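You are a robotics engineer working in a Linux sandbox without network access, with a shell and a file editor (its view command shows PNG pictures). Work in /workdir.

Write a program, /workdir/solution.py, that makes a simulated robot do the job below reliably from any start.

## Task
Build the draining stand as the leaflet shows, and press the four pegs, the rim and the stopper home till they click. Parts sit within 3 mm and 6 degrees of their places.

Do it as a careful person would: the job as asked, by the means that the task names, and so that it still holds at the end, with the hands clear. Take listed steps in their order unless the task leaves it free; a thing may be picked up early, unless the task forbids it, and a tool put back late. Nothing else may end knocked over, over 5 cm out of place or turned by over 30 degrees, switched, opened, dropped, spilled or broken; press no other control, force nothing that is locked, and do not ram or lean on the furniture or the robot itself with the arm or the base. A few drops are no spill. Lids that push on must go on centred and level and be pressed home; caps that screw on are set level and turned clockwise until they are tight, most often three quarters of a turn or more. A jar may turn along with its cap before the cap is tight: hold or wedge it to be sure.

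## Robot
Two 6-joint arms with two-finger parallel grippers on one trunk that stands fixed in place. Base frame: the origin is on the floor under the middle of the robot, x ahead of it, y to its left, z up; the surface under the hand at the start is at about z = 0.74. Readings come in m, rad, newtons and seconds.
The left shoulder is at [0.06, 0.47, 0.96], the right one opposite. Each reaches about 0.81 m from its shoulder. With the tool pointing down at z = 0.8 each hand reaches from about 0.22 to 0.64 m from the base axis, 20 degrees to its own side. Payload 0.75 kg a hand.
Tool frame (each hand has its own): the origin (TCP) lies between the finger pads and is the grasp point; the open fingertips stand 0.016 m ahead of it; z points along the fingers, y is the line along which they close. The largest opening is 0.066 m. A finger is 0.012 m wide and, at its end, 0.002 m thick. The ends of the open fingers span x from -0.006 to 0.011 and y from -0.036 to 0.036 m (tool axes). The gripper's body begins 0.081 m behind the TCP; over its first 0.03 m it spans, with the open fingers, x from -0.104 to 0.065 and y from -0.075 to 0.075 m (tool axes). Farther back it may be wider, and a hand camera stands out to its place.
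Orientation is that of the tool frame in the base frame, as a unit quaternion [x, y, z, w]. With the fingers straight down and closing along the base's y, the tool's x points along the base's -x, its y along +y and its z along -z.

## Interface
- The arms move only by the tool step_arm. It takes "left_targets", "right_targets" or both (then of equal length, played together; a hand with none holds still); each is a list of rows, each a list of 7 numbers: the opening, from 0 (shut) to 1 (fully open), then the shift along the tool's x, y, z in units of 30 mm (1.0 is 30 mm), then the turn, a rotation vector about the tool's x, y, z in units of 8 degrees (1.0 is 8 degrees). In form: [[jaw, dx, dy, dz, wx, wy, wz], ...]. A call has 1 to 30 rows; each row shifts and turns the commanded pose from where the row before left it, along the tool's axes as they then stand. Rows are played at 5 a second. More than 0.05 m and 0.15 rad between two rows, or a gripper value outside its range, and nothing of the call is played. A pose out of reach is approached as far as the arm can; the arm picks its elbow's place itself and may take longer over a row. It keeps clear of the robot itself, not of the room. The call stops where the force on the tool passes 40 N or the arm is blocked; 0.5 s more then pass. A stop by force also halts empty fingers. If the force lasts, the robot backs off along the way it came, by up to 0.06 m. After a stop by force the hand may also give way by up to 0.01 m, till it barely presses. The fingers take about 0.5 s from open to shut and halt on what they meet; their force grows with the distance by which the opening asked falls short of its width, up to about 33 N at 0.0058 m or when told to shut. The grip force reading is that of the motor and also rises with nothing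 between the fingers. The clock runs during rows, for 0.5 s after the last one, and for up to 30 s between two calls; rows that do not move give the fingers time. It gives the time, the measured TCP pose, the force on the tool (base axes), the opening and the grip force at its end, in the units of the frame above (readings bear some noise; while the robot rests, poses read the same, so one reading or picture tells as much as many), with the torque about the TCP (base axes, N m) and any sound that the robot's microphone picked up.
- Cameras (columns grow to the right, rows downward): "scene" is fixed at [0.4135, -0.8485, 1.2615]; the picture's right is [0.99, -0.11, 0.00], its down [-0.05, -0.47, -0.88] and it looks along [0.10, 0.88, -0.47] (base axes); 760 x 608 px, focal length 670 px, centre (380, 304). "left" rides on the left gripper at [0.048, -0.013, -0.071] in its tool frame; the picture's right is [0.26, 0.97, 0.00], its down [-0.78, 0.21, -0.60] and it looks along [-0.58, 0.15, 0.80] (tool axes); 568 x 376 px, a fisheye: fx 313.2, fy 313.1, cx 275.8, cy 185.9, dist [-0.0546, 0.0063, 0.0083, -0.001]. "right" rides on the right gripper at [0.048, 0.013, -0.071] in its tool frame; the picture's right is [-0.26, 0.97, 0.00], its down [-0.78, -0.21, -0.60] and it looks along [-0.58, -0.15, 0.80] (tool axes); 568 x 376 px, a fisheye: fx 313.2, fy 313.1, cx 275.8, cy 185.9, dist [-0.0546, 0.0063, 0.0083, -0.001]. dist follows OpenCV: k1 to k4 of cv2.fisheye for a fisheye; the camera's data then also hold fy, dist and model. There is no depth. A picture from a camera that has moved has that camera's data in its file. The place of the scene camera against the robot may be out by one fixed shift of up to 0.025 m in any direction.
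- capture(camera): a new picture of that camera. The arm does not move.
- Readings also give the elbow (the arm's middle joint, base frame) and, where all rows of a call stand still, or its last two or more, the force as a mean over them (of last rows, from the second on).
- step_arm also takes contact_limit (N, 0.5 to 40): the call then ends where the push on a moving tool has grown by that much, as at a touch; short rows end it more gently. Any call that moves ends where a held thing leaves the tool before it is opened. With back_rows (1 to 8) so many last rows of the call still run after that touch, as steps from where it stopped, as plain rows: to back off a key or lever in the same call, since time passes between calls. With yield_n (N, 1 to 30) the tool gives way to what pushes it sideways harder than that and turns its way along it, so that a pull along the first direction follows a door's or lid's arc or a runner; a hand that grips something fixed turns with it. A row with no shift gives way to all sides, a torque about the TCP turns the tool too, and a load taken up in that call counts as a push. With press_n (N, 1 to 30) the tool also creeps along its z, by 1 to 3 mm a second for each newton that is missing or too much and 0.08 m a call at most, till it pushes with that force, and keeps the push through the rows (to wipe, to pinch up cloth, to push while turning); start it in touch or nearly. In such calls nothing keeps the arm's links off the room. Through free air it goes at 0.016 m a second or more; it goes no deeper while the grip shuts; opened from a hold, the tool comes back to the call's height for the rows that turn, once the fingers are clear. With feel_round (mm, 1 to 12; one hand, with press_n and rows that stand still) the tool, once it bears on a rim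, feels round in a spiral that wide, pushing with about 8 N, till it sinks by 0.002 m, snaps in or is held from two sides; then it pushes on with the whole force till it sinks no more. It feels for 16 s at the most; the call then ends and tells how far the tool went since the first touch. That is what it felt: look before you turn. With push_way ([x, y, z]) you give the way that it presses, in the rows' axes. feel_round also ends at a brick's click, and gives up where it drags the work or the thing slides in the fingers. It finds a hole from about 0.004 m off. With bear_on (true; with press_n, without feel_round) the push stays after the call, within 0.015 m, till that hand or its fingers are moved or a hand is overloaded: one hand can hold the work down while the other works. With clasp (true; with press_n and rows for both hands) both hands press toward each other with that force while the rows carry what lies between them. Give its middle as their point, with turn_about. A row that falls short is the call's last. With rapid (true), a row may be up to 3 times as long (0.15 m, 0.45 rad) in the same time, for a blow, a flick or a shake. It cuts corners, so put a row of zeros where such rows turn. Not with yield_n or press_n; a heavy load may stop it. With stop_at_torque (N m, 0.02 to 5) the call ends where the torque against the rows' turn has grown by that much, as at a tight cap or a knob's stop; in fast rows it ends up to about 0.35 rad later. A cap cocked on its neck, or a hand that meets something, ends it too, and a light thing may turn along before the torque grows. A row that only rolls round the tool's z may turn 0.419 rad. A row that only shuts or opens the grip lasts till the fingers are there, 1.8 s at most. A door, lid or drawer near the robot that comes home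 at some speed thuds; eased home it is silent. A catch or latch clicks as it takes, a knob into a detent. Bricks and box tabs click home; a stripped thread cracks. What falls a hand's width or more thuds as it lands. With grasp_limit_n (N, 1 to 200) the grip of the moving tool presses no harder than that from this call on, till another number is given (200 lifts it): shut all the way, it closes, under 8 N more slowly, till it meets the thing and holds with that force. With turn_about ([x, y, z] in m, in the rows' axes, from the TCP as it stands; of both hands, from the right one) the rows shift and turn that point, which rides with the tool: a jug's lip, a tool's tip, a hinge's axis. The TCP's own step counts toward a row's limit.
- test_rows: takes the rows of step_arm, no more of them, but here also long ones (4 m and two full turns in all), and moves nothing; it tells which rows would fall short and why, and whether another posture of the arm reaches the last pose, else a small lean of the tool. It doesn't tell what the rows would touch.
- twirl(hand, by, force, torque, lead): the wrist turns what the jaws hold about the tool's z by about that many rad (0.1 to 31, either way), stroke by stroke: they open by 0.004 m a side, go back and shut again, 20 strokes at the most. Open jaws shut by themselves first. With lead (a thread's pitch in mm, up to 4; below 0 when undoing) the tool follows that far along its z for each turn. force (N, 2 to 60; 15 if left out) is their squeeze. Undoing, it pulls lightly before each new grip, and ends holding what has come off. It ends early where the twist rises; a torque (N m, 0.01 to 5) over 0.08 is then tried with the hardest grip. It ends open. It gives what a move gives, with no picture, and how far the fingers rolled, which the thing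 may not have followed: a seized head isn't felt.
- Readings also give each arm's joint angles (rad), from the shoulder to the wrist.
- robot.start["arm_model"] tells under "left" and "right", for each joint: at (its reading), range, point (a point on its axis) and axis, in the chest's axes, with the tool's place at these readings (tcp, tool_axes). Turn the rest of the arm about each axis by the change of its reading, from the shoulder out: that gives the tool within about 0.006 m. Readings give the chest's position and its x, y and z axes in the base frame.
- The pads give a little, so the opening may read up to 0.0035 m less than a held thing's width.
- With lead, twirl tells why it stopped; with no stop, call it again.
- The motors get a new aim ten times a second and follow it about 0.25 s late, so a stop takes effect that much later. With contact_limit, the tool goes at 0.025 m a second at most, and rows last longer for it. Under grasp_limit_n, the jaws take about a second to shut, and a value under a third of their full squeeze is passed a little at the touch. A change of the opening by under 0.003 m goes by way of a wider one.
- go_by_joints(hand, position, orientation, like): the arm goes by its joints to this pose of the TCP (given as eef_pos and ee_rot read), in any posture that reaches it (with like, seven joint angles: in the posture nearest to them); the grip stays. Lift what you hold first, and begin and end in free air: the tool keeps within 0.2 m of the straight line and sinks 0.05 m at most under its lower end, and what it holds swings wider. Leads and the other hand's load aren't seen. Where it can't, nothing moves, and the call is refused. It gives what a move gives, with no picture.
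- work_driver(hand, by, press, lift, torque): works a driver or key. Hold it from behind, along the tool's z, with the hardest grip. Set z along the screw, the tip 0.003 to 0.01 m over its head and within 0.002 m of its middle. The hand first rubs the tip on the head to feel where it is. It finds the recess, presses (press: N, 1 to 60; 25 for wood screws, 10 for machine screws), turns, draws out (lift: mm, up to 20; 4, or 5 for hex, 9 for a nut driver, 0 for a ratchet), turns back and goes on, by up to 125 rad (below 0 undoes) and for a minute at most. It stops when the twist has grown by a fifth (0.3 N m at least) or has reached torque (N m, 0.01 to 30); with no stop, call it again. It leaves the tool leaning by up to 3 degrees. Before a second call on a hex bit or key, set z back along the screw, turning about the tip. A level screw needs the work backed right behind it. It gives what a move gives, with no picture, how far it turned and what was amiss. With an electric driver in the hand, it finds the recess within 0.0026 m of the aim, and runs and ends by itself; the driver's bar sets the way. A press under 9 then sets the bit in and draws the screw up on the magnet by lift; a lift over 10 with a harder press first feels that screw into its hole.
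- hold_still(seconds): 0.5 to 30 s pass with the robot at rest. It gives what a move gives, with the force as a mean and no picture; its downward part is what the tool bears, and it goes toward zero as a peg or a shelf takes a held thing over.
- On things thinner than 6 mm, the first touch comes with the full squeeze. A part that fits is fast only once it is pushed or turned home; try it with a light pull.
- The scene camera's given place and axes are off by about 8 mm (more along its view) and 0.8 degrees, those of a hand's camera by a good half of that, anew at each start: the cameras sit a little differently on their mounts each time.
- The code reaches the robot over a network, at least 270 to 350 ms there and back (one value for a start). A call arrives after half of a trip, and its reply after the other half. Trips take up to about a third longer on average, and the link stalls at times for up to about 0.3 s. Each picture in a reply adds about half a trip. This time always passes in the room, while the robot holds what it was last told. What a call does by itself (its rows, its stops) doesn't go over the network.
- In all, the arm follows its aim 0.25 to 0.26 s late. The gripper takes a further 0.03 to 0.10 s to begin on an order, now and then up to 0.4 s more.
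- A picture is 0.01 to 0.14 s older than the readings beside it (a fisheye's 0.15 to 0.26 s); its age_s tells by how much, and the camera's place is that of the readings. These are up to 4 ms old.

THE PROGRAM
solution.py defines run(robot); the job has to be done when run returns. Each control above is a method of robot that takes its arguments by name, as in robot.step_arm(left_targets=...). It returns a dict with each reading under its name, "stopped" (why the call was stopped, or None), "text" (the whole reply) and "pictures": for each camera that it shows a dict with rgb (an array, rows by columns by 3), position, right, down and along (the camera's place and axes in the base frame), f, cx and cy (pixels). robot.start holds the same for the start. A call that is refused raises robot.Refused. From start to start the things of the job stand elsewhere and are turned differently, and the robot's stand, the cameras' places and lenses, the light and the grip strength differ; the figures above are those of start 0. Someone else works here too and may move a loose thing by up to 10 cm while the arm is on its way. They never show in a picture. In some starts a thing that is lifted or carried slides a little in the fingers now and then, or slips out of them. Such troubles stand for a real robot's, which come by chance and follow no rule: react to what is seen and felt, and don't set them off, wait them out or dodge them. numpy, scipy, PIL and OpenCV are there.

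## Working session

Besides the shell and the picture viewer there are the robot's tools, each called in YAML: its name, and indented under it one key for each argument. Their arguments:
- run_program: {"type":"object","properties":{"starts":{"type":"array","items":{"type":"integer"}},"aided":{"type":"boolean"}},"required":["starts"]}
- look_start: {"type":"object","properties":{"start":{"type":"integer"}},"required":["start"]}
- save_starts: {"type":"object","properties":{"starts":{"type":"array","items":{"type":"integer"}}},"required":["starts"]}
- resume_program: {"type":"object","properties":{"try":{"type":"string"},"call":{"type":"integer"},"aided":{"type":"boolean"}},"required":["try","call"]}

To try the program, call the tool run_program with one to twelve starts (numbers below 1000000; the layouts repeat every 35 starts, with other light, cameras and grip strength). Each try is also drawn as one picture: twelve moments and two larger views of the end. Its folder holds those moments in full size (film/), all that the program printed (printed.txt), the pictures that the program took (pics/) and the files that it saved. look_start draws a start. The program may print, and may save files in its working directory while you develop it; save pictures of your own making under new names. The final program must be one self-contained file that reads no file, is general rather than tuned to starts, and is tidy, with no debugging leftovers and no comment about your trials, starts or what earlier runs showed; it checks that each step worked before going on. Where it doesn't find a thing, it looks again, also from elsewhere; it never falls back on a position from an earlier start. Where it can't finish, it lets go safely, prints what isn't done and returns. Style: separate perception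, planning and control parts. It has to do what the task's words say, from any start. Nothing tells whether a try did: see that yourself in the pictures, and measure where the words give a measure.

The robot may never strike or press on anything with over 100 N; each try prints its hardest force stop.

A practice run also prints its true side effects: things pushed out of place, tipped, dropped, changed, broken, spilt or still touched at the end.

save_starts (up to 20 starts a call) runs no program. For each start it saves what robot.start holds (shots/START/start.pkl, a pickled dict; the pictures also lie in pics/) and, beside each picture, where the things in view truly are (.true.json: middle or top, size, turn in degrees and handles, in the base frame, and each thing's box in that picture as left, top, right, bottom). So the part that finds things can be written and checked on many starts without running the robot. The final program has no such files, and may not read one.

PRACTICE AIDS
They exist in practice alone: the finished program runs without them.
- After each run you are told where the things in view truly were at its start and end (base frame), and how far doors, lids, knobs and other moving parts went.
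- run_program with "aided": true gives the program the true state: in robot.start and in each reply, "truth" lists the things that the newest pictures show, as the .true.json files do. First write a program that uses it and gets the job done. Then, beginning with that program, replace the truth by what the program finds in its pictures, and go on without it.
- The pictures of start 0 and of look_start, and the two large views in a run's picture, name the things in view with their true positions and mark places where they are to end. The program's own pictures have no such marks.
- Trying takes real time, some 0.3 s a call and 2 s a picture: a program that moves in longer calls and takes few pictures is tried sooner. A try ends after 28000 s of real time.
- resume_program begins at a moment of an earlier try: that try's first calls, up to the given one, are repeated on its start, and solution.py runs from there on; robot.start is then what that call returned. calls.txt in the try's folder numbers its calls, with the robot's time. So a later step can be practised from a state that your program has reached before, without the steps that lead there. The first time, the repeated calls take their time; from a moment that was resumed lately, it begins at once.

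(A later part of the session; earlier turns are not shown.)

```bash
cd /workdir; cat src/g_scene.py
```

```text
from f_kinematics import *  # DEV
# ======================================================================================
# Perception, part 3: one Kalman filter over the errors of both arms and the poses of all things.
# ======================================================================================

FIT_NOISE = scatter(0.08 * MM, 0.06 * DEG)      # what no single picture can tell better
SLACK = np.array([1.2, 1.5, 1.5, 2.0, 2.0, 2.0]) * 1e-3     # rad: joint errors that the arm model misses
SLACK_RANGE = 0.35                              # rad of travel over which they change
USUAL_LOADS = np.array([0, 0.6, 0.7, 0, 0, 0])


def lying_flat(shift, yaw, rise=0.1 * MM, tilt=0.05 * DEG):
    """The covariance of a thing that rests on a level surface."""
    return scatter((shift, shift, rise), (tilt, tilt, yaw))


class Unknown:
    """Six numbers of the belief: a pose, or a value for each joint."""

    def __init__(self, value, span):
        self.value, self.span = value, span

    def nudge(self, step):
        self.value = nudged(self.value, step) if self.value.ndim == 2 else self.value + step


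class Belief:
    """The covariance of all unknowns. Rows say how a step depends on the steps of all unknowns."""

    def __init__(self):
        self.unknowns, self.covariance = [], np.zeros((0, 0))

    def add(self, value, covariance):
        size = len(self.covariance)
        self.covariance = np.pad(self.covariance, (0, 6))
        self.unknowns.append(Unknown(value, slice(size, size + 6)))
        self.loosen(self.unknowns[-1], covariance)
        return self.unknowns[-1]

    def state(self):
        return self.covariance.copy(), [unknown.value for unknown in self.unknowns]

    def restore(self, state):
        self.covariance = state[0].copy()
        for unknown, value in zip(self.unknowns, state[1]):
            unknown.value = value

    def rows(self, *terms):
        rows = np.zeros((6, len(self.covariance)))
        for unknown, matrix in terms:
            rows[:, unknown.span] += matrix
        return rows

    def spread(self, rows):
        return rows @ self.covariance @ rows.T

    def loosen(self, unknown, covariance, keep=1.0):
        """Keeps a share of an unknown's error and adds a new one."""
        self.covariance[unknown.span] *= keep
        self.covariance[:, unknown.span] *= keep
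        self.covariance[unknown.span, unknown.span] += covariance

    def rewrite(self, unknown, value, rows):
        """Gives an unknown a new meaning, as a function of the others."""
        across, own = rows @ self.covariance, self.spread(rows)
        self.covariance[unknown.span], self.covariance[:, unknown.span] = across, across.T
        self.covariance[unknown.span, unknown.span] = own
        unknown.value = value

    def learn(self, rows, information, evidence, noise):
        """Takes in a measurement of a step, given as its information matrix and vector."""
        across = self.covariance @ rows.T
        mix = np.linalg.inv(np.eye(6) + information @ (rows @ across + noise))
        change = across @ mix @ evidence
        self.covariance -= across @ mix @ information @ across.T
        self.covariance = (self.covariance + self.covariance.T) / 2
        for unknown in self.unknowns:
            unknown.nudge(change[unknown.span])


class Arm:
    """Where an arm truly is at given readings: its joints' offsets, its stand and its camera's mount."""

    def __init__(self, name, start, belief):
        self.name, self.belief = name, belief
        self.side = 1 if name == "left" else -1
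        self.chain = Chain(start["arm_model"][name], np.array(start["chest position"], float))
        self.lens = Picture(start["pictures"][name])
        self.lens.pose, self.cast = inverse(self.told_tool(start)) @ self.lens.told, np.zeros(2)
        self.lens.block_out(finger_hulls(OPENING))
        self.stand = belief.add(pose(self.chain.shoulder), 0)
        self.offsets, self.sag, self.slack = (belief.add(np.zeros(6), 0) for _ in range(3))
        self.mount = belief.add(self.lens.pose, scatter(4.5 * MM, 0.3 * DEG))
        self.joints, self.gap = self.chain.backward(self.told_tool(start)), OPENING
        self.distrust()

    def distrust(self):
        """Keeps the estimates of the arm's errors but forgets how sure they were."""
        self.belief.loosen(self.stand, scatter(8 * MM, 0.7 * DEG), keep=0)
        self.belief.loosen(self.offsets, np.diag(np.array([25, 25, 25, 45, 45, 45]) ** 2 * 1e-6), keep=0)
        self.belief.loosen(self.sag, np.diag(np.array([1e-3, 15, 15, 15, 15, 1e-3]) ** 2 * 1e-6), keep=0)
        self.belief.loosen(self.slack, np.diag(SLACK ** 2), keep=0)

    def told_tool(self, reading):
        return pose(reading[self.name + "_eef_pos"], Rotation.from_quat(reading[self.name + "_ee_rot"]).as_matrix())

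    def move_to(self, joints):
        keep = np.exp(-norm(joints - self.joints) / SLACK_RANGE)
        self.belief.loosen(self.slack, np.diag(SLACK ** 2) * (1 - keep ** 2), keep)
        self.slack.value = self.slack.value * keep
        self.joints = joints

    def loads(self, joints):
        """How hard gravity turns each joint, between -1 and 1."""
        upper, fore = np.sin(joints[..., 1] + self.chain.crook), np.sin(joints[..., 1] + joints[..., 2])
        roll, pitch, zero = self.chain.sense * joints[..., 3], joints[..., 4], np.zeros_like(upper)
        level = np.cos(joints[..., 1] + joints[..., 2])
        hand = fore * np.cos(pitch) + level * np.sin(pitch) * np.cos(roll)
        return np.stack([zero, 0.55 * upper + 0.35 * fore + 0.1 * hand, 0.75 * fore + 0.25 * hand,
                         -fore * np.sin(pitch) * np.sin(roll), fore * np.cos(pitch) * np.cos(roll) + level * np.sin(pitch), zero], axis=-1)

    def errors(self, joints):
        return self.offsets.value + self.slack.value + self.sag.value * (self.loads(joints) - USUAL_LOADS)

    def footing(self):
        return self.stand.value @ pose(-self.chain.shoulder)

    def links(self, joints):
        """The true elbow, wrist and tool's pose at given readings."""
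        elbow, wrist, tool = self.chain.links(joints + self.errors(joints))
        footing = self.footing()
        return carry(footing, elbow), carry(footing, wrist), footing @ tool

    def tool(self, joints=None):
        return self.links(self.joints if joints is None else joints)[2]

    def camera(self):
        return self.tool() @ self.mount.value

    def solve(self, tools):
        """The readings at which the tool truly is at one pose or many; NaN where it cannot get there."""
        true = self.chain.backward(inverse(self.footing()) @ tools)
        return true - self.errors(true - self.errors(true))

    def tool_rows(self, point):
        """How the tool's step about a point depends on the arm's unknowns."""
        joints = self.joints + self.errors(self.joints)
        turning = lever(self.tool()[:3, 3], point) @ in_axes(self.stand.value[:3, :3]) @ self.chain.jacobian(joints)
        return self.belief.rows((self.stand, lever(self.stand.value[:3, 3], point)), (self.offsets, turning),
                                (self.slack, turning), (self.sag, turning * (self.loads(self.joints) - USUAL_LOADS)))

    def riding_rows(self, unknown, point):
        """The same for a frame that rides on the tool."""
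        tool = self.tool()
        own = lever(carry(tool, unknown.value[:3, 3]), point) @ in_axes(tool[:3, :3])
        return self.tool_rows(point) + self.belief.rows((unknown, own))

    def hulls(self):
        """The gripper and the forearm as convex pieces in the base frame."""
        elbow, wrist, tool = self.links(self.joints)
        cube = corners(30, 30, -30, 30) * MM
        return [carry(tool, hull) for hull in finger_hulls(self.gap) + body_hulls(self.side)] \
            + [np.vstack([cube + wrist, cube + elbow])]


class Thing:
    """A thing of the job. Its unknown is its pose in the base frame or, while it is held, in the tool's."""

    def __init__(self, kind, belief):
        self.kind, self.shape, self.belief = kind, kind.shape, belief
        self.unknown = belief.add(np.eye(4), 0)
        self.found, self.holder, self.rests_on, self.taken_from = False, None, None, np.eye(4)

    @property
    def pose(self):
        return self.holder.tool() @ self.unknown.value if self.holder else self.unknown.value

    @property
    def middle(self):
        return carry(self.pose, self.shape.middle)

    def rows(self, point):
        if self.holder:
            return self.holder.riding_rows(self.unknown, point)
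        return self.belief.rows((self.unknown, lever(self.pose[:3, 3], point)))

    def play(self, covariance, pivot=None, place=None):
        """The covariance of the thing's step from that of a motion about a pivot; a round thing has no spin."""
        place = self.pose if place is None else place
        middle = carry(place, self.shape.middle)
        to_middle, unspun = lever(middle if pivot is None else pivot, middle), np.eye(6)
        if self.kind.folds == 0:
            unspun[3:, 3:] -= 0.99 * np.outer(place[:3, 2], place[:3, 2])
        matrix = lever(middle, place[:3, 3]) @ unspun @ to_middle
        return matrix @ covariance @ matrix.T

    def spin(self, place, angle):
        """The covariance of a turn about its own axis, for a round thing that shows it."""
        axis = np.r_[0, 0, 0, place[:3, 2]] * (self.kind.folds > 2)
        return np.outer(axis, axis) * angle ** 2

    def sliding(self, shift, angle):
        """The covariance of a held thing's step as it slides and turns between the pads."""
        tool = self.holder.tool()
        axes = in_axes(tool[:3, :3])
        return self.play(axes @ scatter(np.array([1, 0.1, 1]) * shift, np.array([0.35, 1, 0.35]) * angle) @ axes.T, carry(tool, PINCH))

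    def doubts(self):
        """Ever wider covariances of a step that the thing may have made unseen."""
        if self.holder:
            return [self.sliding(3 * MM, 6 * DEG), self.sliding(8 * MM, 18 * DEG)]
        if self.kind in CARRIERS:
            return [lying_flat(4 * MM, 2 * DEG), lying_flat(14 * MM, 4 * DEG), lying_flat(40 * MM, 2 * DEG)]
        if self.rests_on:
            return [self.play(scatter(2 * MM, 3 * DEG))]
        return [self.play(lying_flat(4 * MM, 6 * DEG, 1.5 * MM, 2 * DEG)) + self.spin(self.pose, 5 * DEG),
                self.play(lying_flat(12 * MM, 20 * DEG, 3 * MM, 4 * DEG)) + self.spin(self.pose, 7 * DEG)]

    def expect(self, place, covariance, beside=None):
        """Starts afresh from a pose, which may be known only against another thing."""
        self.found, self.holder, self.rests_on = True, None, None
        self.belief.rewrite(self.unknown, place, beside.rows(place[:3, 3]) if beside else self.belief.rows())
        self.belief.loosen(self.unknown, covariance)

    def attach(self, arm):
        place, tool = self.pose, arm.tool()
        rows = in_axes(tool[:3, :3].T) @ (self.rows(place[:3, 3]) - arm.tool_rows(place[:3, 3]))
        self.belief.rewrite(self.unknown, inverse(tool) @ place, rows)
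        self.holder, self.rests_on, self.taken_from = arm, None, place

    def lose(self):
        """Keeps only the place where the thing last was."""
        self.unknown.value = self.pose
        self.found, self.holder, self.rests_on = False, None, None

    def detach(self):
        place = self.pose
        self.belief.rewrite(self.unknown, place, self.rows(place[:3, 3]))
        self.holder = None


@dataclass(eq=False)
class View:
    """A picture with the arm that took it and the readings of both arms at that time."""
    picture: Picture
    arm: Arm
    postures: dict
    fits: dict

    @cached_property
    def blobs(self):
        return Blobs(self.picture)


class Scene:
    """All that is known about the arms and the things."""

    def __init__(self, start):
        belief = self.belief = Belief()
        self.left, self.right = self.arms = [Arm(name, start, belief) for name in ("left", "right")]
        kinds = [BASE, MAT, HOOP_HOLDER, PEG_HOLDER, BAR, SLEEVE, RIM, GRID, STOPPER] + [RAIL] * 2 + [HOOP] * 6 + [PEG] * 4
        self.things = [Thing(kind, belief) for kind in kinds]
        self.base, self.mat, self.hoop_holder, self.peg_holder, self.bar, self.sleeve, self.rim, self.grid, self.stopper = self.things[:9]
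        self.rails, self.hoops, self.pegs = self.things[9:11], self.things[11:17], self.things[17:]
        self.holders = [self.hoop_holder, self.peg_holder]
        self.surveyed, self.noise = False, FIT_NOISE

    def other(self, arm):
        return self.right if arm is self.left else self.left

    def held(self, arm):
        return next((thing for thing in self.things if thing.holder is arm), None)

    def free_arms(self):
        return [arm for arm in self.arms if not self.held(arm)]

    def level(self, points):
        """The height of the mat or the table under points."""
        local = np.abs(carry(inverse(self.mat.pose), points))
        on_mat = (local[..., 0] < MAT.shape.high[0]) & (local[..., 1] < MAT.shape.high[1])
        return np.where(on_mat, MAT_TOP, TABLE_TOP)

    def riders(self, thing):
        """A thing and the parts that sit on it."""
        return [thing] + [part for part in self.known() if part.rests_on is thing]

    def stand(self):
        return self.riders(self.base)

    def shake(self, things, covariance, motion=np.eye(4)):
        """Moves things together, and allows for a further step of the first one that takes the others along."""
        spread = np.zeros((len(self.belief.covariance), 6))
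        for thing in things:
            if thing.holder:
                spread[thing.unknown.span] = in_axes(thing.holder.tool()[:3, :3].T)
            else:
                self.belief.rewrite(thing.unknown, motion @ thing.pose, in_axes(motion[:3, :3]) @ thing.rows(thing.pose[:3, 3]))
                spread[thing.unknown.span] = lever(things[0].pose[:3, 3], thing.pose[:3, 3])
        self.belief.covariance += spread @ covariance @ spread.T

    def known(self, *but):
        return [thing for thing in self.things if thing.found and thing not in but]

    @contextmanager
    def without(self, things):
        """Plans as though some known things were not there."""
        for thing in things:
            thing.found = False
        try:
            yield
        finally:
            for thing in things:
                thing.found = True

    def bodies(self, *but):
        return [(thing.shape, thing.pose) for thing in self.known(*but)]

    def view(self, arm, data):
        return View(Picture(data, arm.cast), arm, {each: (each.joints, each.gap) for each in self.arms}, {})

    def enter(self, view):
        """Puts the arms where they were for a view, and its camera where it is now believed to have been."""
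        for arm, (joints, gap) in view.postures.items():
            arm.move_to(joints)
            arm.gap = gap
        view.picture.pose = view.arm.camera()
        view.picture.block_out([hull for arm in self.arms for hull in arm.hulls()[:6 if arm is view.arm else None]])

    def against_camera(self, view, thing):
        point = thing.pose[:3, 3]
        return thing.rows(point) - view.arm.riding_rows(view.arm.mount, point)

    def fit(self, view, thing, doubt=0):
        """How a thing fits a view that has been entered; nothing is learnt from it yet."""
        view.picture.pose = view.arm.camera()
        covariance = self.belief.spread(self.against_camera(view, thing)) + self.noise + doubt
        return align(view.picture, thing.shape, thing.pose, covariance, self.bodies(thing), view.blobs)

    def accept(self, view, thing, fit):
        evidence = fit.information @ difference(fit.pose, thing.pose) + fit.pull
        self.belief.learn(self.against_camera(view, thing), fit.information, evidence, self.noise)
        view.picture.pose = view.arm.camera()

    def learn_from(self, views, things):
        for view, thing in itertools.product(views, things):
            fit = view.fits[thing] = self.fit(view, thing)
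            if convincing(fit):
                self.accept(view, thing, fit)

    def observe(self, views, *suspects):
        """Learns from all that the views of one moment show, the surest things first; the suspects may have moved."""
        for view in views:
            self.enter(view)
        self.learn_from(views, self.known(*(rider for thing in suspects for rider in self.riders(thing))))
        for thing in suspects:
            self.track(views, thing)
            self.learn_from(views, self.riders(thing))
        for view in views: hook('observed', self, view)  # DEV

    def support(self, views, thing):
        """How many edge samples of a thing and its riders some views bear out, and what share of those on show."""
        return tally([self.fit(view, rider) for view in views for rider in self.riders(thing)])

    def track(self, views, thing):
        """Tries whether a thing has moved by one of ever wider doubts, and keeps what all the views bear out best."""
        before = chosen = self.belief.state()
        found, agreement = self.support(views, thing)
        was, old = (found, agreement), thing.pose  # DEV
        for doubt, view in itertools.product(thing.doubts(), views):
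            if found > 12 and agreement > 0.85:
                break
            self.belief.restore(before)
            fit = self.fit(view, thing, doubt)
            if convincing(fit):
                self.shake(self.riders(thing), doubt)
                self.accept(view, thing, fit)
                more, better = self.support(views, thing)
                if more * better > 1.2 * found * agreement + 2:
                    chosen, found, agreement = self.belief.state(), more, better
        self.belief.restore(chosen)
        if chosen is not before: hook('say', f'   MOVED {thing.kind.name} {difference(thing.pose, old) * np.repeat([1e3, 1 / DEG], 3)} {was[0]:.0f} {was[1]:.2f} -> {found:.0f} {agreement:.2f}')  # DEV
        hook('tracked', self, thing, found, agreement)  # DEV

    def shows(self, views, thing):
        """Whether some observed views bear out that a thing is where it is believed to be."""
        agreement = tally([view.fits[rider] for view in views for rider in self.riders(thing)])[1]
        return any(convincing(view.fits[thing]) for view in views) and (thing.kind not in CARRIERS or agreement > 0.55)

    def fit_mount(self, arm, views):
        """Finds the camera's place on the gripper from the outlines of the open fingers."""
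        data = dict(views[0].picture.data, rgb=np.median([view.picture.rgb for view in views], axis=0))
        picture = Picture(data)
        picture.colours[BLACK] = ramp(picture.smooth.max(axis=2), 100, 60)
        rows = -self.belief.rows((arm.mount, lever(arm.mount.value[:3, 3], np.zeros(3))))
        for noise in (scatter(1 * MM, 0.3 * DEG), FIT_NOISE):
            picture.pose = arm.mount.value
            fit = refine(picture, FINGERS, np.eye(4), np.eye(4), self.belief.spread(rows) + FIT_NOISE, (), (45, 30, 18, 10, 5, 3, 2))
            self.belief.learn(rows, fit.information, fit.information @ difference(fit.pose, np.eye(4)) + fit.pull, noise)
        arm.lens.pose = arm.mount.value
        arm.lens.block_out(finger_hulls(OPENING) + finger_hulls(OPENING - 6 * MM))


def convincing(fit):
    return fit is not None and fit.agreement > 0.45 and fit.found > 12 and fit.surprise < 7


def tally(fits):
    """The number of edge samples that some fits found in their places, and their share of all on show."""
    found, shown = (sum(getattr(fit, name) for fit in fits if fit) for name in ("found", "shown"))
    return found, found / max(shown, 1)


def hook(*args):  # DEV
    for f in HOOKS: f(*args)  # DEV
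HOOKS = []  # DEV
```

```bash
cd /workdir; cat src/h_finding.py src/i_planning.py
```

```text
from g_scene import *  # DEV
# ======================================================================================
# Perception, part 4: finding the kit with arms that are not yet calibrated, and finding loose things.
# ======================================================================================


def lock_on_mat(scene, view):
    """Corrects a rough belief by laying the mat, less the base, over the blue of a picture."""
    scene.enter(view)
    picture, mat = view.picture, scene.mat
    pixels = np.mgrid[4:picture.width:7, 4:picture.height:7].reshape(2, -1).T
    blue, *others = (picture.colours[colour][pixels[:, 1], pixels[:, 0]] for colour in (BLUE, WOOD, BROWN, GREEN, BLACK))
    usable = picture.open_at(pixels) & (np.max(others, axis=0) < 0.3) & (picture.sights(pixels)[:, 2] < -0.35)
    blue, sights, eye = blue[usable], picture.sights(pixels[usable]), picture.pose[:3, 3]
    base_place = inverse(mat.pose) @ scene.base.pose

    def expected(place, width):
        start, ways = carry(inverse(place), eye), sights @ place[:3, :3]

        def outside(shape, frame, z):
            points = carry(inverse(frame), start + ways * ((z - start[2]) / ways[:, 2])[:, None])
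            return (np.abs(points[:, :2]) - shape.high[:2]).max(axis=1)

        inside = np.min([-outside(MAT.shape, np.eye(4), 0)] + [outside(BASE.shape, base_place, z) for z in (0, 17 * MM)], axis=0)
        return 0.5 + 0.5 * np.tanh(inside / width)

    rows, place = scene.against_camera(view, mat), mat.pose
    stiffness = np.linalg.inv(scene.belief.spread(rows) + FIT_NOISE)
    for width in np.repeat([40, 25, 15, 9, 5], 5) * MM:
        now = expected(place, width)
        slope = np.stack([(expected(nudged(place, 1e-5 * step), width) - now) / 1e-5 for step in np.eye(6)], axis=1)
        information = 0.3 * slope.T @ slope
        place = nudged(place, np.linalg.solve(information + stiffness, 0.3 * slope.T @ (blue - now) - stiffness @ difference(place, mat.pose)))
    moved = difference(place, mat.pose)
    scene.belief.learn(rows, information, (information + stiffness) @ moved, scatter(3 * MM, 0.4 * DEG))


def orient_base(scene, views):
    """Tells which way round the base lies, from its cup, spout and studs."""
    base, scores = scene.base, []
    for half_turn in (np.eye(4), flat_pose(0, 0, 0, np.pi)):
        fits = [align(view.picture, base.shape, base.pose @ half_turn, scatter(2 * MM, 0.5 * DEG), scene.bodies(base)) for view in views]
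        scores.append(sum(fit.found for fit in fits if fit))
    if scores[1] > scores[0]:
        base.unknown.value = base.pose @ flat_pose(0, 0, 0, np.pi)


def lay_out_kit(scene):
    """Expects the holders on the mat, and the hoops and pegs in them."""
    for holder, place, slots, parts in ((scene.hoop_holder, HOOP_HOLDER_PLACE, HOOP_SLOTS, scene.hoops),
                                        (scene.peg_holder, PEG_HOLDER_PLACE, PEG_SLOTS, scene.pegs)):
        holder.expect(scene.mat.pose @ place, lying_flat(5 * MM, 1.5 * DEG), scene.mat)
        for part, slot in zip(parts, slots):
            part.expect(holder.pose @ slot, part.play(lying_flat(0.5 * MM, 0.7 * DEG, 0.3 * MM, 1.2 * DEG), place=holder.pose @ slot), holder)
            part.rests_on = holder


def balance(scene, arm, views):
    """Finds a camera's colour cast from the tints of the mat, the base and the holders."""
    swatches = ((scene.mat, (-0.225, 0.21), range(-140, 141, 40), range(-380, 381, 40), 0),
                (scene.base, (0, 0), (-100, -50, 0, 50), (-40, -20, 35), FLOOR),
                (scene.peg_holder, (0.09, -0.215), (-17, 17), (-45, 0, 45), 22),
                (scene.hoop_holder, (0.11, -0.28), (-44, 44), (-72, -36, 0, 36, 72), 22))
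    casts = [[] for _ in swatches]
    for view in views:
        scene.enter(view)
        tints = view.picture.tints()
        for found, (thing, tint, xs, ys, z) in zip(casts, swatches):
            pixels = view.picture.project(carry(thing.pose, np.array(list(itertools.product(xs, ys, [z]))) * MM))
            column, row = np.rint(pixels[view.picture.open_at(pixels)]).astype(int).T
            found += list((tints[row, column] - tint)[view.picture.colours[thing.kind.colour][row, column] > 0.5])
    arm.cast = np.mean([np.median(found, axis=0) for found in casts if len(found) > 10] or [(0, 0)], axis=0)
    for view in views:
        view.picture.colours = view.picture.classify(arm.cast)


# Each round through the views starts from a share of the first doubt, and trusts a single fit more than the last round did.
CALIBRATION = ((1.0, scatter(3 * MM, 0.6 * DEG), 1), (0.3, scatter(1 * MM, 0.25 * DEG), -1), (0.1, scatter(0.3 * MM, 0.1 * DEG), 1), (0.05, FIT_NOISE, -1))


def calibrate(scene, views):
    """Finds the errors of both arms and the fixed part of the kit from the survey's views; tells how well they agree."""
    for arm in scene.arms:
        scene.fit_mount(arm, [view for view in views if view.arm is arm])
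    scene.mat.expect(MAT_PLACE, lying_flat(60 * MM, 3 * DEG))
    scene.base.expect(MAT_PLACE @ BASE_PLACE, lying_flat(12 * MM, 3 * DEG), scene.mat)
    for _ in range(2):
        for arm in scene.arms:
            arm.distrust()
        scene.mat.expect(scene.mat.pose, lying_flat(60 * MM, 3 * DEG))
        scene.base.expect(scene.mat.pose @ BASE_PLACE, lying_flat(12 * MM, 3 * DEG), scene.mat)
        for view in views:
            lock_on_mat(scene, view)
    lay_out_kit(scene)
    for arm in scene.arms:
        balance(scene, arm, [view for view in views if view.arm is arm])
    rough = scene.belief.covariance.copy()
    for share, noise, order in CALIBRATION:
        scene.belief.covariance, scene.noise = share * rough, noise
        for view in views[::order]:
            scene.observe([view])
        orient_base(scene, views)
        hook('pass', scene, views)  # DEV
    return tally([fit for view in views for fit in view.fits.values()])[1]


CELL = 4 * MM
WORK_AREA = (-0.19, 0.37, -0.62, 0.62)      # the table top round the middle of the mat: x from, to, y from, to
VIEW_NOISE = scatter(0.6 * MM, 0.3 * DEG)


class FloorMap:
    """Where, seen from above, several views agree on a colour that no known thing accounts for."""

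    def __init__(self, scene, views, height, by_spots, unsure):
        x0, x1, y0, y1 = WORK_AREA + np.repeat(scene.mat.pose[:2, 3], 2)
        self.cells = np.stack(np.meshgrid(np.arange(x0, x1, CELL), np.arange(y0, y1, CELL), [0.0], indexing="ij"), axis=-1)[:, :, 0]
        self.levels = scene.level(self.cells)
        self.cells[..., 2] = self.levels + height
        points, self.sightings = self.cells.reshape(-1, 3), []
        for view in views:
            picture, eye = view.picture, view.picture.pose[:3, 3]
            pixels = picture.project(points + (22 * MM * unit((eye - points) * (1, 1, 0.3)) if by_spots else 0))
            shown = np.flatnonzero(picture.open_at(pixels) & (unit(points - eye)[:, 2] < -0.3))
            beyond = points[shown] + (points[shown] - eye) * (height / (eye[2] - points[shown, 2]))[:, None]
            for shape, place in scene.bodies(scene.mat, None if by_spots else scene.base, *unsure) + [(EASEL, scene.mat.pose)]:
                clear = ~shape.hides(carry(inverse(place), eye), carry(inverse(place), beyond), 3 * MM)
                shown, beyond = shown[clear], beyond[clear]
            weight = np.zeros(len(points))
            weight[shown] = np.linalg.norm(points[shown] - eye, axis=1) ** -3
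            self.sightings.append((view, pixels.reshape(self.cells.shape[:2] + (2,)), weight.reshape(self.cells.shape[:2])))

    def evidence(self, colour):
        total, count = 0, 1e-9
        for view, pixels, weight in self.sightings:
            image = np.minimum(5 * view.blobs.map(STEEL, 4), 1) if colour == STEEL else view.picture.colours[colour]
            total, count = total + weight * sample(image, pixels), count + weight
        told = (count > 0.1) & ((colour != WHITE) | (self.levels > TABLE_TOP))
        return np.where(told, total / (count + 8) - 0.3, -0.25).astype(np.float32)


def resting(shape, rotation, x, y, level):
    """The pose in which a thing, so turned, rests on a level with its middle over a point."""
    middle = rotation @ shape.middle
    return pose((x - middle[0], y - middle[1], level - (shape.skin @ rotation[2]).min()), rotation)


def footprint(shape, rotation):
    flat = (shape.skin - shape.middle) @ rotation[:2].T / CELL
    half = int(shape.size / CELL) + 3
    image = np.zeros((2 * half + 1,) * 2, np.uint8)
    cv2.fillConvexPoly(image, cv2.convexHull(np.rint(flat[:, ::-1] + half).astype(np.int32)), 1)
    return image.astype(np.float32)


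def guesses(scene, kind, views, unsure=()):
    """Poses in which a loose thing of a kind may lie, with the covariance of each; the unsure things hide nothing."""
    found = []
    for rest in kind.rests:
        height = np.ptp(kind.shape.skin @ rest[2])
        floor = FloorMap(scene, views, 0.6 * height, kind is SLEEVE, unsure)
        evidence = floor.evidence(kind.colour)
        upright = abs(rest[2, 2]) > 0.9
        period = np.pi if upright or kind in (SLEEVE,) else 2 * np.pi
        yaws = [0.0] if kind.round and upright else np.arange(0, period, 7.5 * DEG if kind.shape.size > 0.06 else 30 * DEG)
        prints = [footprint(kind.shape, turn(EZ * yaw) @ rest) for yaw in yaws]
        scores = np.array([cv2.filter2D(evidence, -1, p, borderType=cv2.BORDER_CONSTANT) / p.sum() for p in prints])
        for _ in range(3):
            _, i, k = np.unravel_index(np.argmax(scores), scores.shape)
            order = np.argsort(-scores[:, i, k])[:1 if kind.shape.size > 0.06 else None]
            for n in order if scores[:, i, k].max() > -0.2 else ():
                x, y = floor.cells[i, k, :2]
                found.append((scores[n, i, k], turn(EZ * yaws[n]) @ rest, x, y))
            near = np.linalg.norm(floor.cells[..., :2] - floor.cells[i, k, :2], axis=-1) < 0.03
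            scores[:, near | (cv2.warpAffine(prints[order[0]], np.array([[1., 0, k - len(prints[0]) // 2], [0, 1, i - len(prints[0]) // 2]]), near.shape[::-1]) > 0)] = -1
    best = max((score for score, *_ in found), default=0)
    return [guess for score, rotation, x, y in found if score + 0.3 > 0.6 * (best + 0.3) for guess in supports(scene, kind, rotation, x, y)]


def supports(scene, kind, rotation, x, y):
    """How a thing may rest over a point: flat on the mat or the table, or leaning on the mat's edge."""
    shape = kind.shape
    on_mat = np.mean(scene.level(carry(resting(shape, rotation, x, y, 0), shape.skin)) > TABLE_TOP)
    local = carry(inverse(scene.mat.pose), (x, y, 0))
    beyond = np.abs(local[:2]) - MAT.shape.high[:2]
    shift, yaw = (9 * MM, 12 * DEG) if kind is SLEEVE else (4 * MM, 4 * DEG if shape.size > 0.06 else 12 * DEG)
    flat = [level for level, possible in ((MAT_TOP, on_mat > 0.3), (TABLE_TOP, on_mat < 0.2)) if possible]
    options = [(resting(shape, rotation, x, y, level), lying_flat(shift, yaw, 0.2 * MM, 0.2 * DEG), 1.0) for level in flat]
    if 0 < on_mat < 0.75:
        axis = int(np.argmax(beyond))
        hinge = np.cross(EZ, scene.mat.pose[:3, axis] * np.sign(local[axis]))
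        reach = np.ptp(shape.skin @ rotation.T @ np.cross(hinge, EZ))
        for share in (0.95, 0.5):
            tilt = np.arctan2(MAT_TOP - TABLE_TOP, share * reach)
            place = resting(shape, turn(hinge * tilt) @ rotation, x, y, TABLE_TOP)
            options.append((place, lying_flat(shift, yaw, 1.5 * MM, 0.3 * tilt), 0.9 if beyond.max() > -4 * MM else 0.75))
    return options


def trial(scene, thing, place, covariance, views):
    """Fits a guess to several views in turn: the pose that comes of it and the share of its edges that are found."""
    others, covariance = scene.bodies(*scene.riders(thing)), thing.play(covariance, place=place) + thing.spin(place, 7 * DEG)
    for view in views[:3]:
        fit = align(view.picture, thing.shape, place, covariance + FIT_NOISE, others, view.blobs)
        if fit and fit.agreement > 0.25:
            softened = np.linalg.solve(np.eye(6) + fit.information @ VIEW_NOISE, fit.information)
            place, covariance = fit.pose, np.linalg.inv(np.linalg.inv(covariance + FIT_NOISE) + 0.3 * softened)
    fits = [fit for fit in (refine(view.picture, thing.shape, place, place, VIEW_NOISE, others, (3, 2)) for view in views) if fit]
    return place, sum(fit.agreement * fit.share for fit in fits) / (sum(fit.share for fit in fits) + 0.15)


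def best_views(scene, thing, place, views, count):
    def worth(view):
        return shown_edges(view.picture, thing.shape, place, scene.bodies(*scene.riders(thing)))[1] / norm(view.picture.pose[:3, 3] - place[:3, 3])
    return sorted(views, key=worth, reverse=True)[:count]


def best_guess(scene, thing, candidates, views):
    """The score, the fitted pose and the covariance of the candidate that the views bear out best."""
    best = (0.0, None, None)
    for place, covariance, liking in candidates:
        chosen = best_views(scene, thing, place, views, 4)
        fitted, agreement = trial(scene, thing, place, covariance, chosen)
        hook('trial', scene, thing, place, fitted, agreement * liking, chosen)  # DEV
        if agreement * liking > best[0]:
            best = (agreement * liking, fitted, covariance)
    return best


def find_loose(scene, thing, views, hints=()):
    """Looks for a lost thing in some views, anywhere on the table and at some likely poses; tells whether it was found."""
    likely = [(place, scatter(3 * MM, 4 * DEG), 1.0) for place in hints]
    score, place, covariance = best_guess(scene, thing, likely + guesses(scene, thing.kind, views), views)
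    if score > 0.4:
        thing.expect(place, thing.play(np.minimum(covariance, scatter(2 * MM, 3 * DEG)), place=place) + thing.spin(place, 2 * DEG), scene.mat)
    hook('found', scene, thing, score)  # DEV
    return thing.found


def find_carrier(scene, thing, views):
    """Looks for the base or a holder anywhere on the table, and moves the parts on it along; tells whether it was found."""
    candidates = [(thing.pose, lying_flat(5 * MM, 2 * DEG), 1.0)]
    for place, _, _ in guesses(scene, thing.kind, views, scene.riders(thing)):
        yaw = yaw_of(thing.pose) + wrap(yaw_of(place) - yaw_of(thing.pose), np.pi)
        candidates.append((flat_pose(*place[:2, 3], scene.level(place[:3, 3]), yaw), lying_flat(8 * MM, 4 * DEG), 1.0))
    score, place, _ = best_guess(scene, thing, candidates, views)
    if score > 0.4:
        scene.shake(scene.riders(thing), lying_flat(2 * MM, 1 * DEG), place @ inverse(thing.pose))
    hook('found', scene, thing, score)  # DEV
    return score > 0.4
from h_finding import *  # DEV
# ======================================================================================
# Planning, part 1: room to move, and ways through it.
# ======================================================================================

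FAR = 40 * MM               # clearances are not told beyond this
TRAVEL_ROOM = 22 * MM       # kept on the way, save near its ends
MAX_SPAN = 0.598            # from the shoulder to the wrist

FINGER_POINTS = np.vstack([Hull(hull).surface(spacing * MM) for hull, spacing in zip(finger_hulls(0)[::2], (7, 13, 14))])
BODY_POINTS = {side: np.vstack([Hull(hull).surface(17 * MM) for hull in body_hulls(side)]) for side in (1, -1)}


# The forearm is flat near the wrist: balls at shares of the way to the elbow, and so far to the side along the wrist's axis.
FOREARM = np.array([(share, side * MM) for share in np.arange(0, 0.95, 0.075) for side in ((-28, 0, 28) if share < 0.4 else (0,))])
FOREARM_RADIUS = 27 * MM


def gripper_points(arm, gap):
    """Points on the gripper in the tool's frame, and the room that each needs: none at the fingertips."""
    finger = FINGER_POINTS + (0, gap / 2, 0)
    points = np.vstack([finger, finger * (1, -1, 1), BODY_POINTS[arm.side]])
    return points, 7 * MM * ramp(-points[:, 2], 0, 80 * MM)


def arm_body(arm, joints=None):
    """An arm as an obstacle: shapes with their poses."""
    elbow, wrist, tool = arm.links(arm.joints if joints is None else joints)
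    line = np.vstack([np.linspace(wrist, elbow, 10), np.linspace(elbow, arm.chain.shoulder, 10)])
    return [(gripper_shape(arm.side, round(arm.gap, 2)), tool), (Shape([], [Beads(line / MM, 48)]), np.eye(4))]


@lru_cache(maxsize=None)
def gripper_shape(side, gap):
    return Shape([], [Hull(hull) for hull in finger_hulls(gap) + body_hulls(side)])


def within_limits(arm, joints):
    """Which postures lie inside the joints' ranges, with the elbow and the wrist still bent."""
    low, high = arm.chain.limits.T + [[0.04], [-0.04]]
    span = np.linalg.norm(arm.chain.links(np.nan_to_num(joints))[1] - arm.chain.shoulder, axis=-1)
    return np.all((joints > low) & (joints < high), axis=-1) & (joints[..., 4] > 0.2) & (span < MAX_SPAN)


def strain(arm, joints):
    """How awkward postures are: 0 in the middle of the reach, about 1 at its ends."""
    span = np.linalg.norm(arm.chain.links(joints)[1] - arm.chain.shoulder, axis=-1)
    return ramp(span, 0.55, MAX_SPAN) ** 2 + ramp(-joints[..., 4], -0.6, -0.2) ** 2 \
        + ramp(np.abs(joints[..., 5]), 2.4, 3.0) ** 2 + ramp(np.abs(joints[..., 3]), 1.2, 2.4) ** 2 + ramp(joints[..., 4], 1.9, 2.2)


class Room:
    """How far an arm stays from everything else. With load, what it holds counts as part of it."""

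    def __init__(self, scene, arm, gap=None, ignore=(), load=True, alone=False):
        self.arm, held = arm, scene.held(arm)
        self.points, self.radii = gripper_points(arm, arm.gap if gap is None else gap)
        if held and load:
            skin = carry(held.unknown.value, held.shape.skin)
            self.points, self.radii = np.vstack([self.points, skin]), np.r_[self.radii, np.zeros(len(skin))]
        self.obstacles = scene.bodies(held, *ignore) + ([] if alone else arm_body(scene.other(arm)))
        if scene.mat.found:
            self.obstacles.append((EASEL, scene.mat.pose))
        self.floor = TABLE_TOP if scene.surveyed else TABLE_TOP + 0.125

    def clearance(self, joints):
        """The clearance at each of many postures."""
        elbow, wrist, tools = self.arm.links(joints)
        return self.around(tools, wrist[:, None] + FOREARM @ np.stack([elbow - wrist, unit(np.cross(elbow - wrist, tools[:, :3, 2]))], axis=1))

    def around(self, tools, forearms=None):
        """The clearance of the gripper at each of many poses, and of the forearm if its balls are given."""
        points, radii = self.points @ np.swapaxes(tools[:, :3, :3], 1, 2) + tools[:, None, :3, 3], self.radii
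        if forearms is not None:
            points, radii = np.concatenate([points, forearms], axis=1), np.r_[radii, np.full(len(FOREARM), FOREARM_RADIUS)]
        radii = np.tile(radii, len(tools))
        flat = points.reshape(-1, 3)
        gaps = np.minimum(flat[:, 2] - self.floor, np.maximum(flat[:, 0] - 0.2, flat[:, 2] - 0.88)) - radii
        for shape, place in self.obstacles:
            middle, half = carry(place, shape.middle), np.abs(place[:3, :3]) @ (shape.high - shape.middle) + FAR + 10 * MM
            near = np.flatnonzero(np.abs(flat[:, 2] - middle[2]) < half[2])
            near = near[(np.abs(flat[near, 1] - middle[1]) < half[1]) & (np.abs(flat[near, 0] - middle[0]) < half[0])]
            if len(near):
                gaps[near] = np.minimum(gaps[near], shape.distance(carry(inverse(place), flat[near])) - radii[near])
        return np.minimum(gaps.reshape(len(tools), -1).min(axis=1), FAR)


def sweep_length(arm, a, b):
    """About how far the fastest point of the gripper travels between postures."""
    first, second = arm.chain.forward(a), arm.chain.forward(b)
    twist = np.linalg.norm(first[..., :3, :3] - second[..., :3, :3], axis=(-2, -1)) / np.sqrt(2)
    return np.linalg.norm(first[..., :3, 3] - second[..., :3, 3], axis=-1) + 0.11 * twist


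def joint_line(arm, a, b, spacing):
    rough = np.linspace(a, b, 9)
    return np.linspace(a, b, int(sweep_length(arm, rough[:-1], rough[1:]).sum() / spacing) + 2)


def straight_line(arm, start, goal, spacing):
    """The postures along a straight way between two poses of the tool."""
    step = difference(goal, start)
    count = int((norm(step[:3]) + 0.11 * norm(step[3:])) / spacing) + 1
    return arm.solve(np.array([nudged(start, step * t) for t in np.arange(1, count + 1) / count]))


def raised(arm, joints, height):
    """A posture with the tool higher up, drawn toward the shoulder if need be; None if there is none."""
    wrist, tool = arm.links(joints)[1:]
    inward = unit((arm.chain.shoulder - wrist) * (1, 1, 0))
    options = arm.solve(shifted(tool, height * EZ + np.outer(np.arange(0, 0.5, 0.05) * height, inward)))
    fine = within_limits(arm, options) & (np.abs(options - joints).max(axis=1) < 1.2)
    return options[np.argmax(fine)] if fine.any() else None


def route(room, goal):
    """Legs through free air from the arm's posture to another, each as postures and clearances; None if there is no way."""
    arm, start = room.arm, room.arm.joints
    ends = np.array([start, goal])
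    at_ends = np.minimum(room.clearance(ends), TRAVEL_ROOM)
    legs = {}

    def leg(a, b):
        key = (a.tobytes(), b.tobytes())
        if key not in legs:
            line = joint_line(arm, a, b, 14 * MM)
            need = np.min([at_end + 0.25 * np.maximum(sweep_length(arm, line, end) - 20 * MM, 0) for end, at_end in zip(ends, at_ends)], axis=0)
            room_left = room.clearance(line)
            legs[key] = (line, room_left) if np.all(room_left > np.minimum(need, TRAVEL_ROOM) - 2.5 * MM) else None
        return legs[key]

    def through(*postures):
        found = []
        for a, b in zip(postures, postures[1:]):
            if norm(a - b) > 1e-6:
                found.append(leg(a, b))
                if found[-1] is None:
                    return None
        return found

    ups, downs = ([end] + [q for q in (raised(arm, end, h) for h in (0.05, 0.1, 0.16)) if q is not None] for end in ends)
    pairs = sorted(itertools.product(range(len(ups)), range(len(downs))), key=sum)
    for i, k in pairs:
        found = through(start, ups[i], downs[k], goal)
        if found is not None:
            return found
    random = np.random.default_rng(0)
    for attempt in range(60):
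        i, k = random.integers(len(ups)), random.integers(len(downs))
        via = ups[i] + random.uniform(0, 1, 6) * (downs[k] - ups[i]) + random.normal(0, 0.1 + attempt / 150, 6) - (0, 0.35, -0.25, 0, 0, 0)
        found = through(start, ups[i], via, downs[k], goal) if within_limits(arm, via) else None
        if found is not None:
            return found
    return None


# ======================================================================================
# Planning, part 2: where to look from.
# ======================================================================================


def looking(arm, eye, target):
    """The posture that puts the hand's camera at one point with another in the clear upper part of its picture."""
    along = unit(np.subtract(target, eye))
    right = unit(np.cross(EZ, along))
    camera = pose(eye, np.c_[right, np.cross(along, right), along] @ turn(-EX * 8 * DEG))
    return arm.solve(camera @ inverse(arm.mount.value))


def seen_from(scene, arm, joints, points, own=()):
    """Which of some points the hand's camera would see at a posture; own are the things that they lie on."""
    camera = arm.tool(joints) @ arm.mount.value
    eye = camera[:3, 3]
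    shown = arm.lens.open_at(arm.lens.pixels(carry(inverse(camera), points)), 20)
    for shape, place in scene.bodies(scene.mat, *own) + arm_body(scene.other(arm)):
        if shown.any():
            back = inverse(place)
            shown[shown] = ~shape.hides(carry(back, eye), carry(back, points[shown] + 3 * MM * unit(eye - points[shown])), 0)
    return shown


def view_worth(scene, arm, joints, points, own, beside):
    """How much a posture's view tells about some points; best from near by, and across the line of sight from beside."""
    way = points.mean(axis=0) - (arm.tool(joints) @ arm.mount.value)[:3, 3]
    worth = seen_from(scene, arm, joints, points, own).mean() ** 1.5 * min(0.15 / norm(way), 1)
    worth *= 1 - 0.5 * ramp(-unit(way)[2], 0.7, 1.0) - 0.5 * ramp(unit(way)[2], -0.3, -0.1)
    for eye in beside:
        worth *= 0.35 + 0.65 * ramp(angle_between(way, points.mean(axis=0) - eye), 0.1, 0.9)
    return worth


def vantage(scene, arm, points, own, beside, keep_off, random, nearest=0.13):
    """A free posture from which the hand's camera sees some points well, with its worth; keep_off are further obstacles."""
    count = 4000
    lean = np.c_[random.normal(0, 0.55, (count, 2)), np.zeros(count)]
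    axes = Rotation.from_rotvec(lean).as_matrix() @ about_z(random.uniform(-np.pi, np.pi, count)) @ UPTURNED @ arm.mount.value[:3, :3]
    ways = unit(np.c_[random.uniform(-0.35, 0.35, count), random.uniform(-0.4, 0.05, count), np.ones(count)])
    distances = random.uniform(nearest, 0.34, count)
    sights = np.einsum("nij,nj->ni", axes, ways)
    joints = arm.solve(pose(points.mean(axis=0) - distances[:, None] * sights, axes) @ inverse(arm.mount.value))
    fine = within_limits(arm, joints) & (sights[:, 2] < -0.2)
    joints, distances = joints[fine], distances[fine]
    effort = 1 + 0.08 * np.abs(joints - arm.joints).max(axis=1) + 0.1 * strain(arm, joints)
    room = Room(scene, arm, OPENING)
    room.obstacles += list(keep_off)
    best, order, tried = (None, 0.0, 0.0), np.argsort(distances * effort), 0
    for batch in np.array_split(order, len(order) // 40 + 1):
        if tried > 45 or not len(batch):
            break
        for k in batch[room.clearance(joints[batch]) > 25 * MM]:
            worth = view_worth(scene, arm, joints[k], points, own, beside)
            tried += 1
            if worth / effort[k] > best[2]:
                best = (joints[k], worth, worth / effort[k])
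    return best[:2]
```

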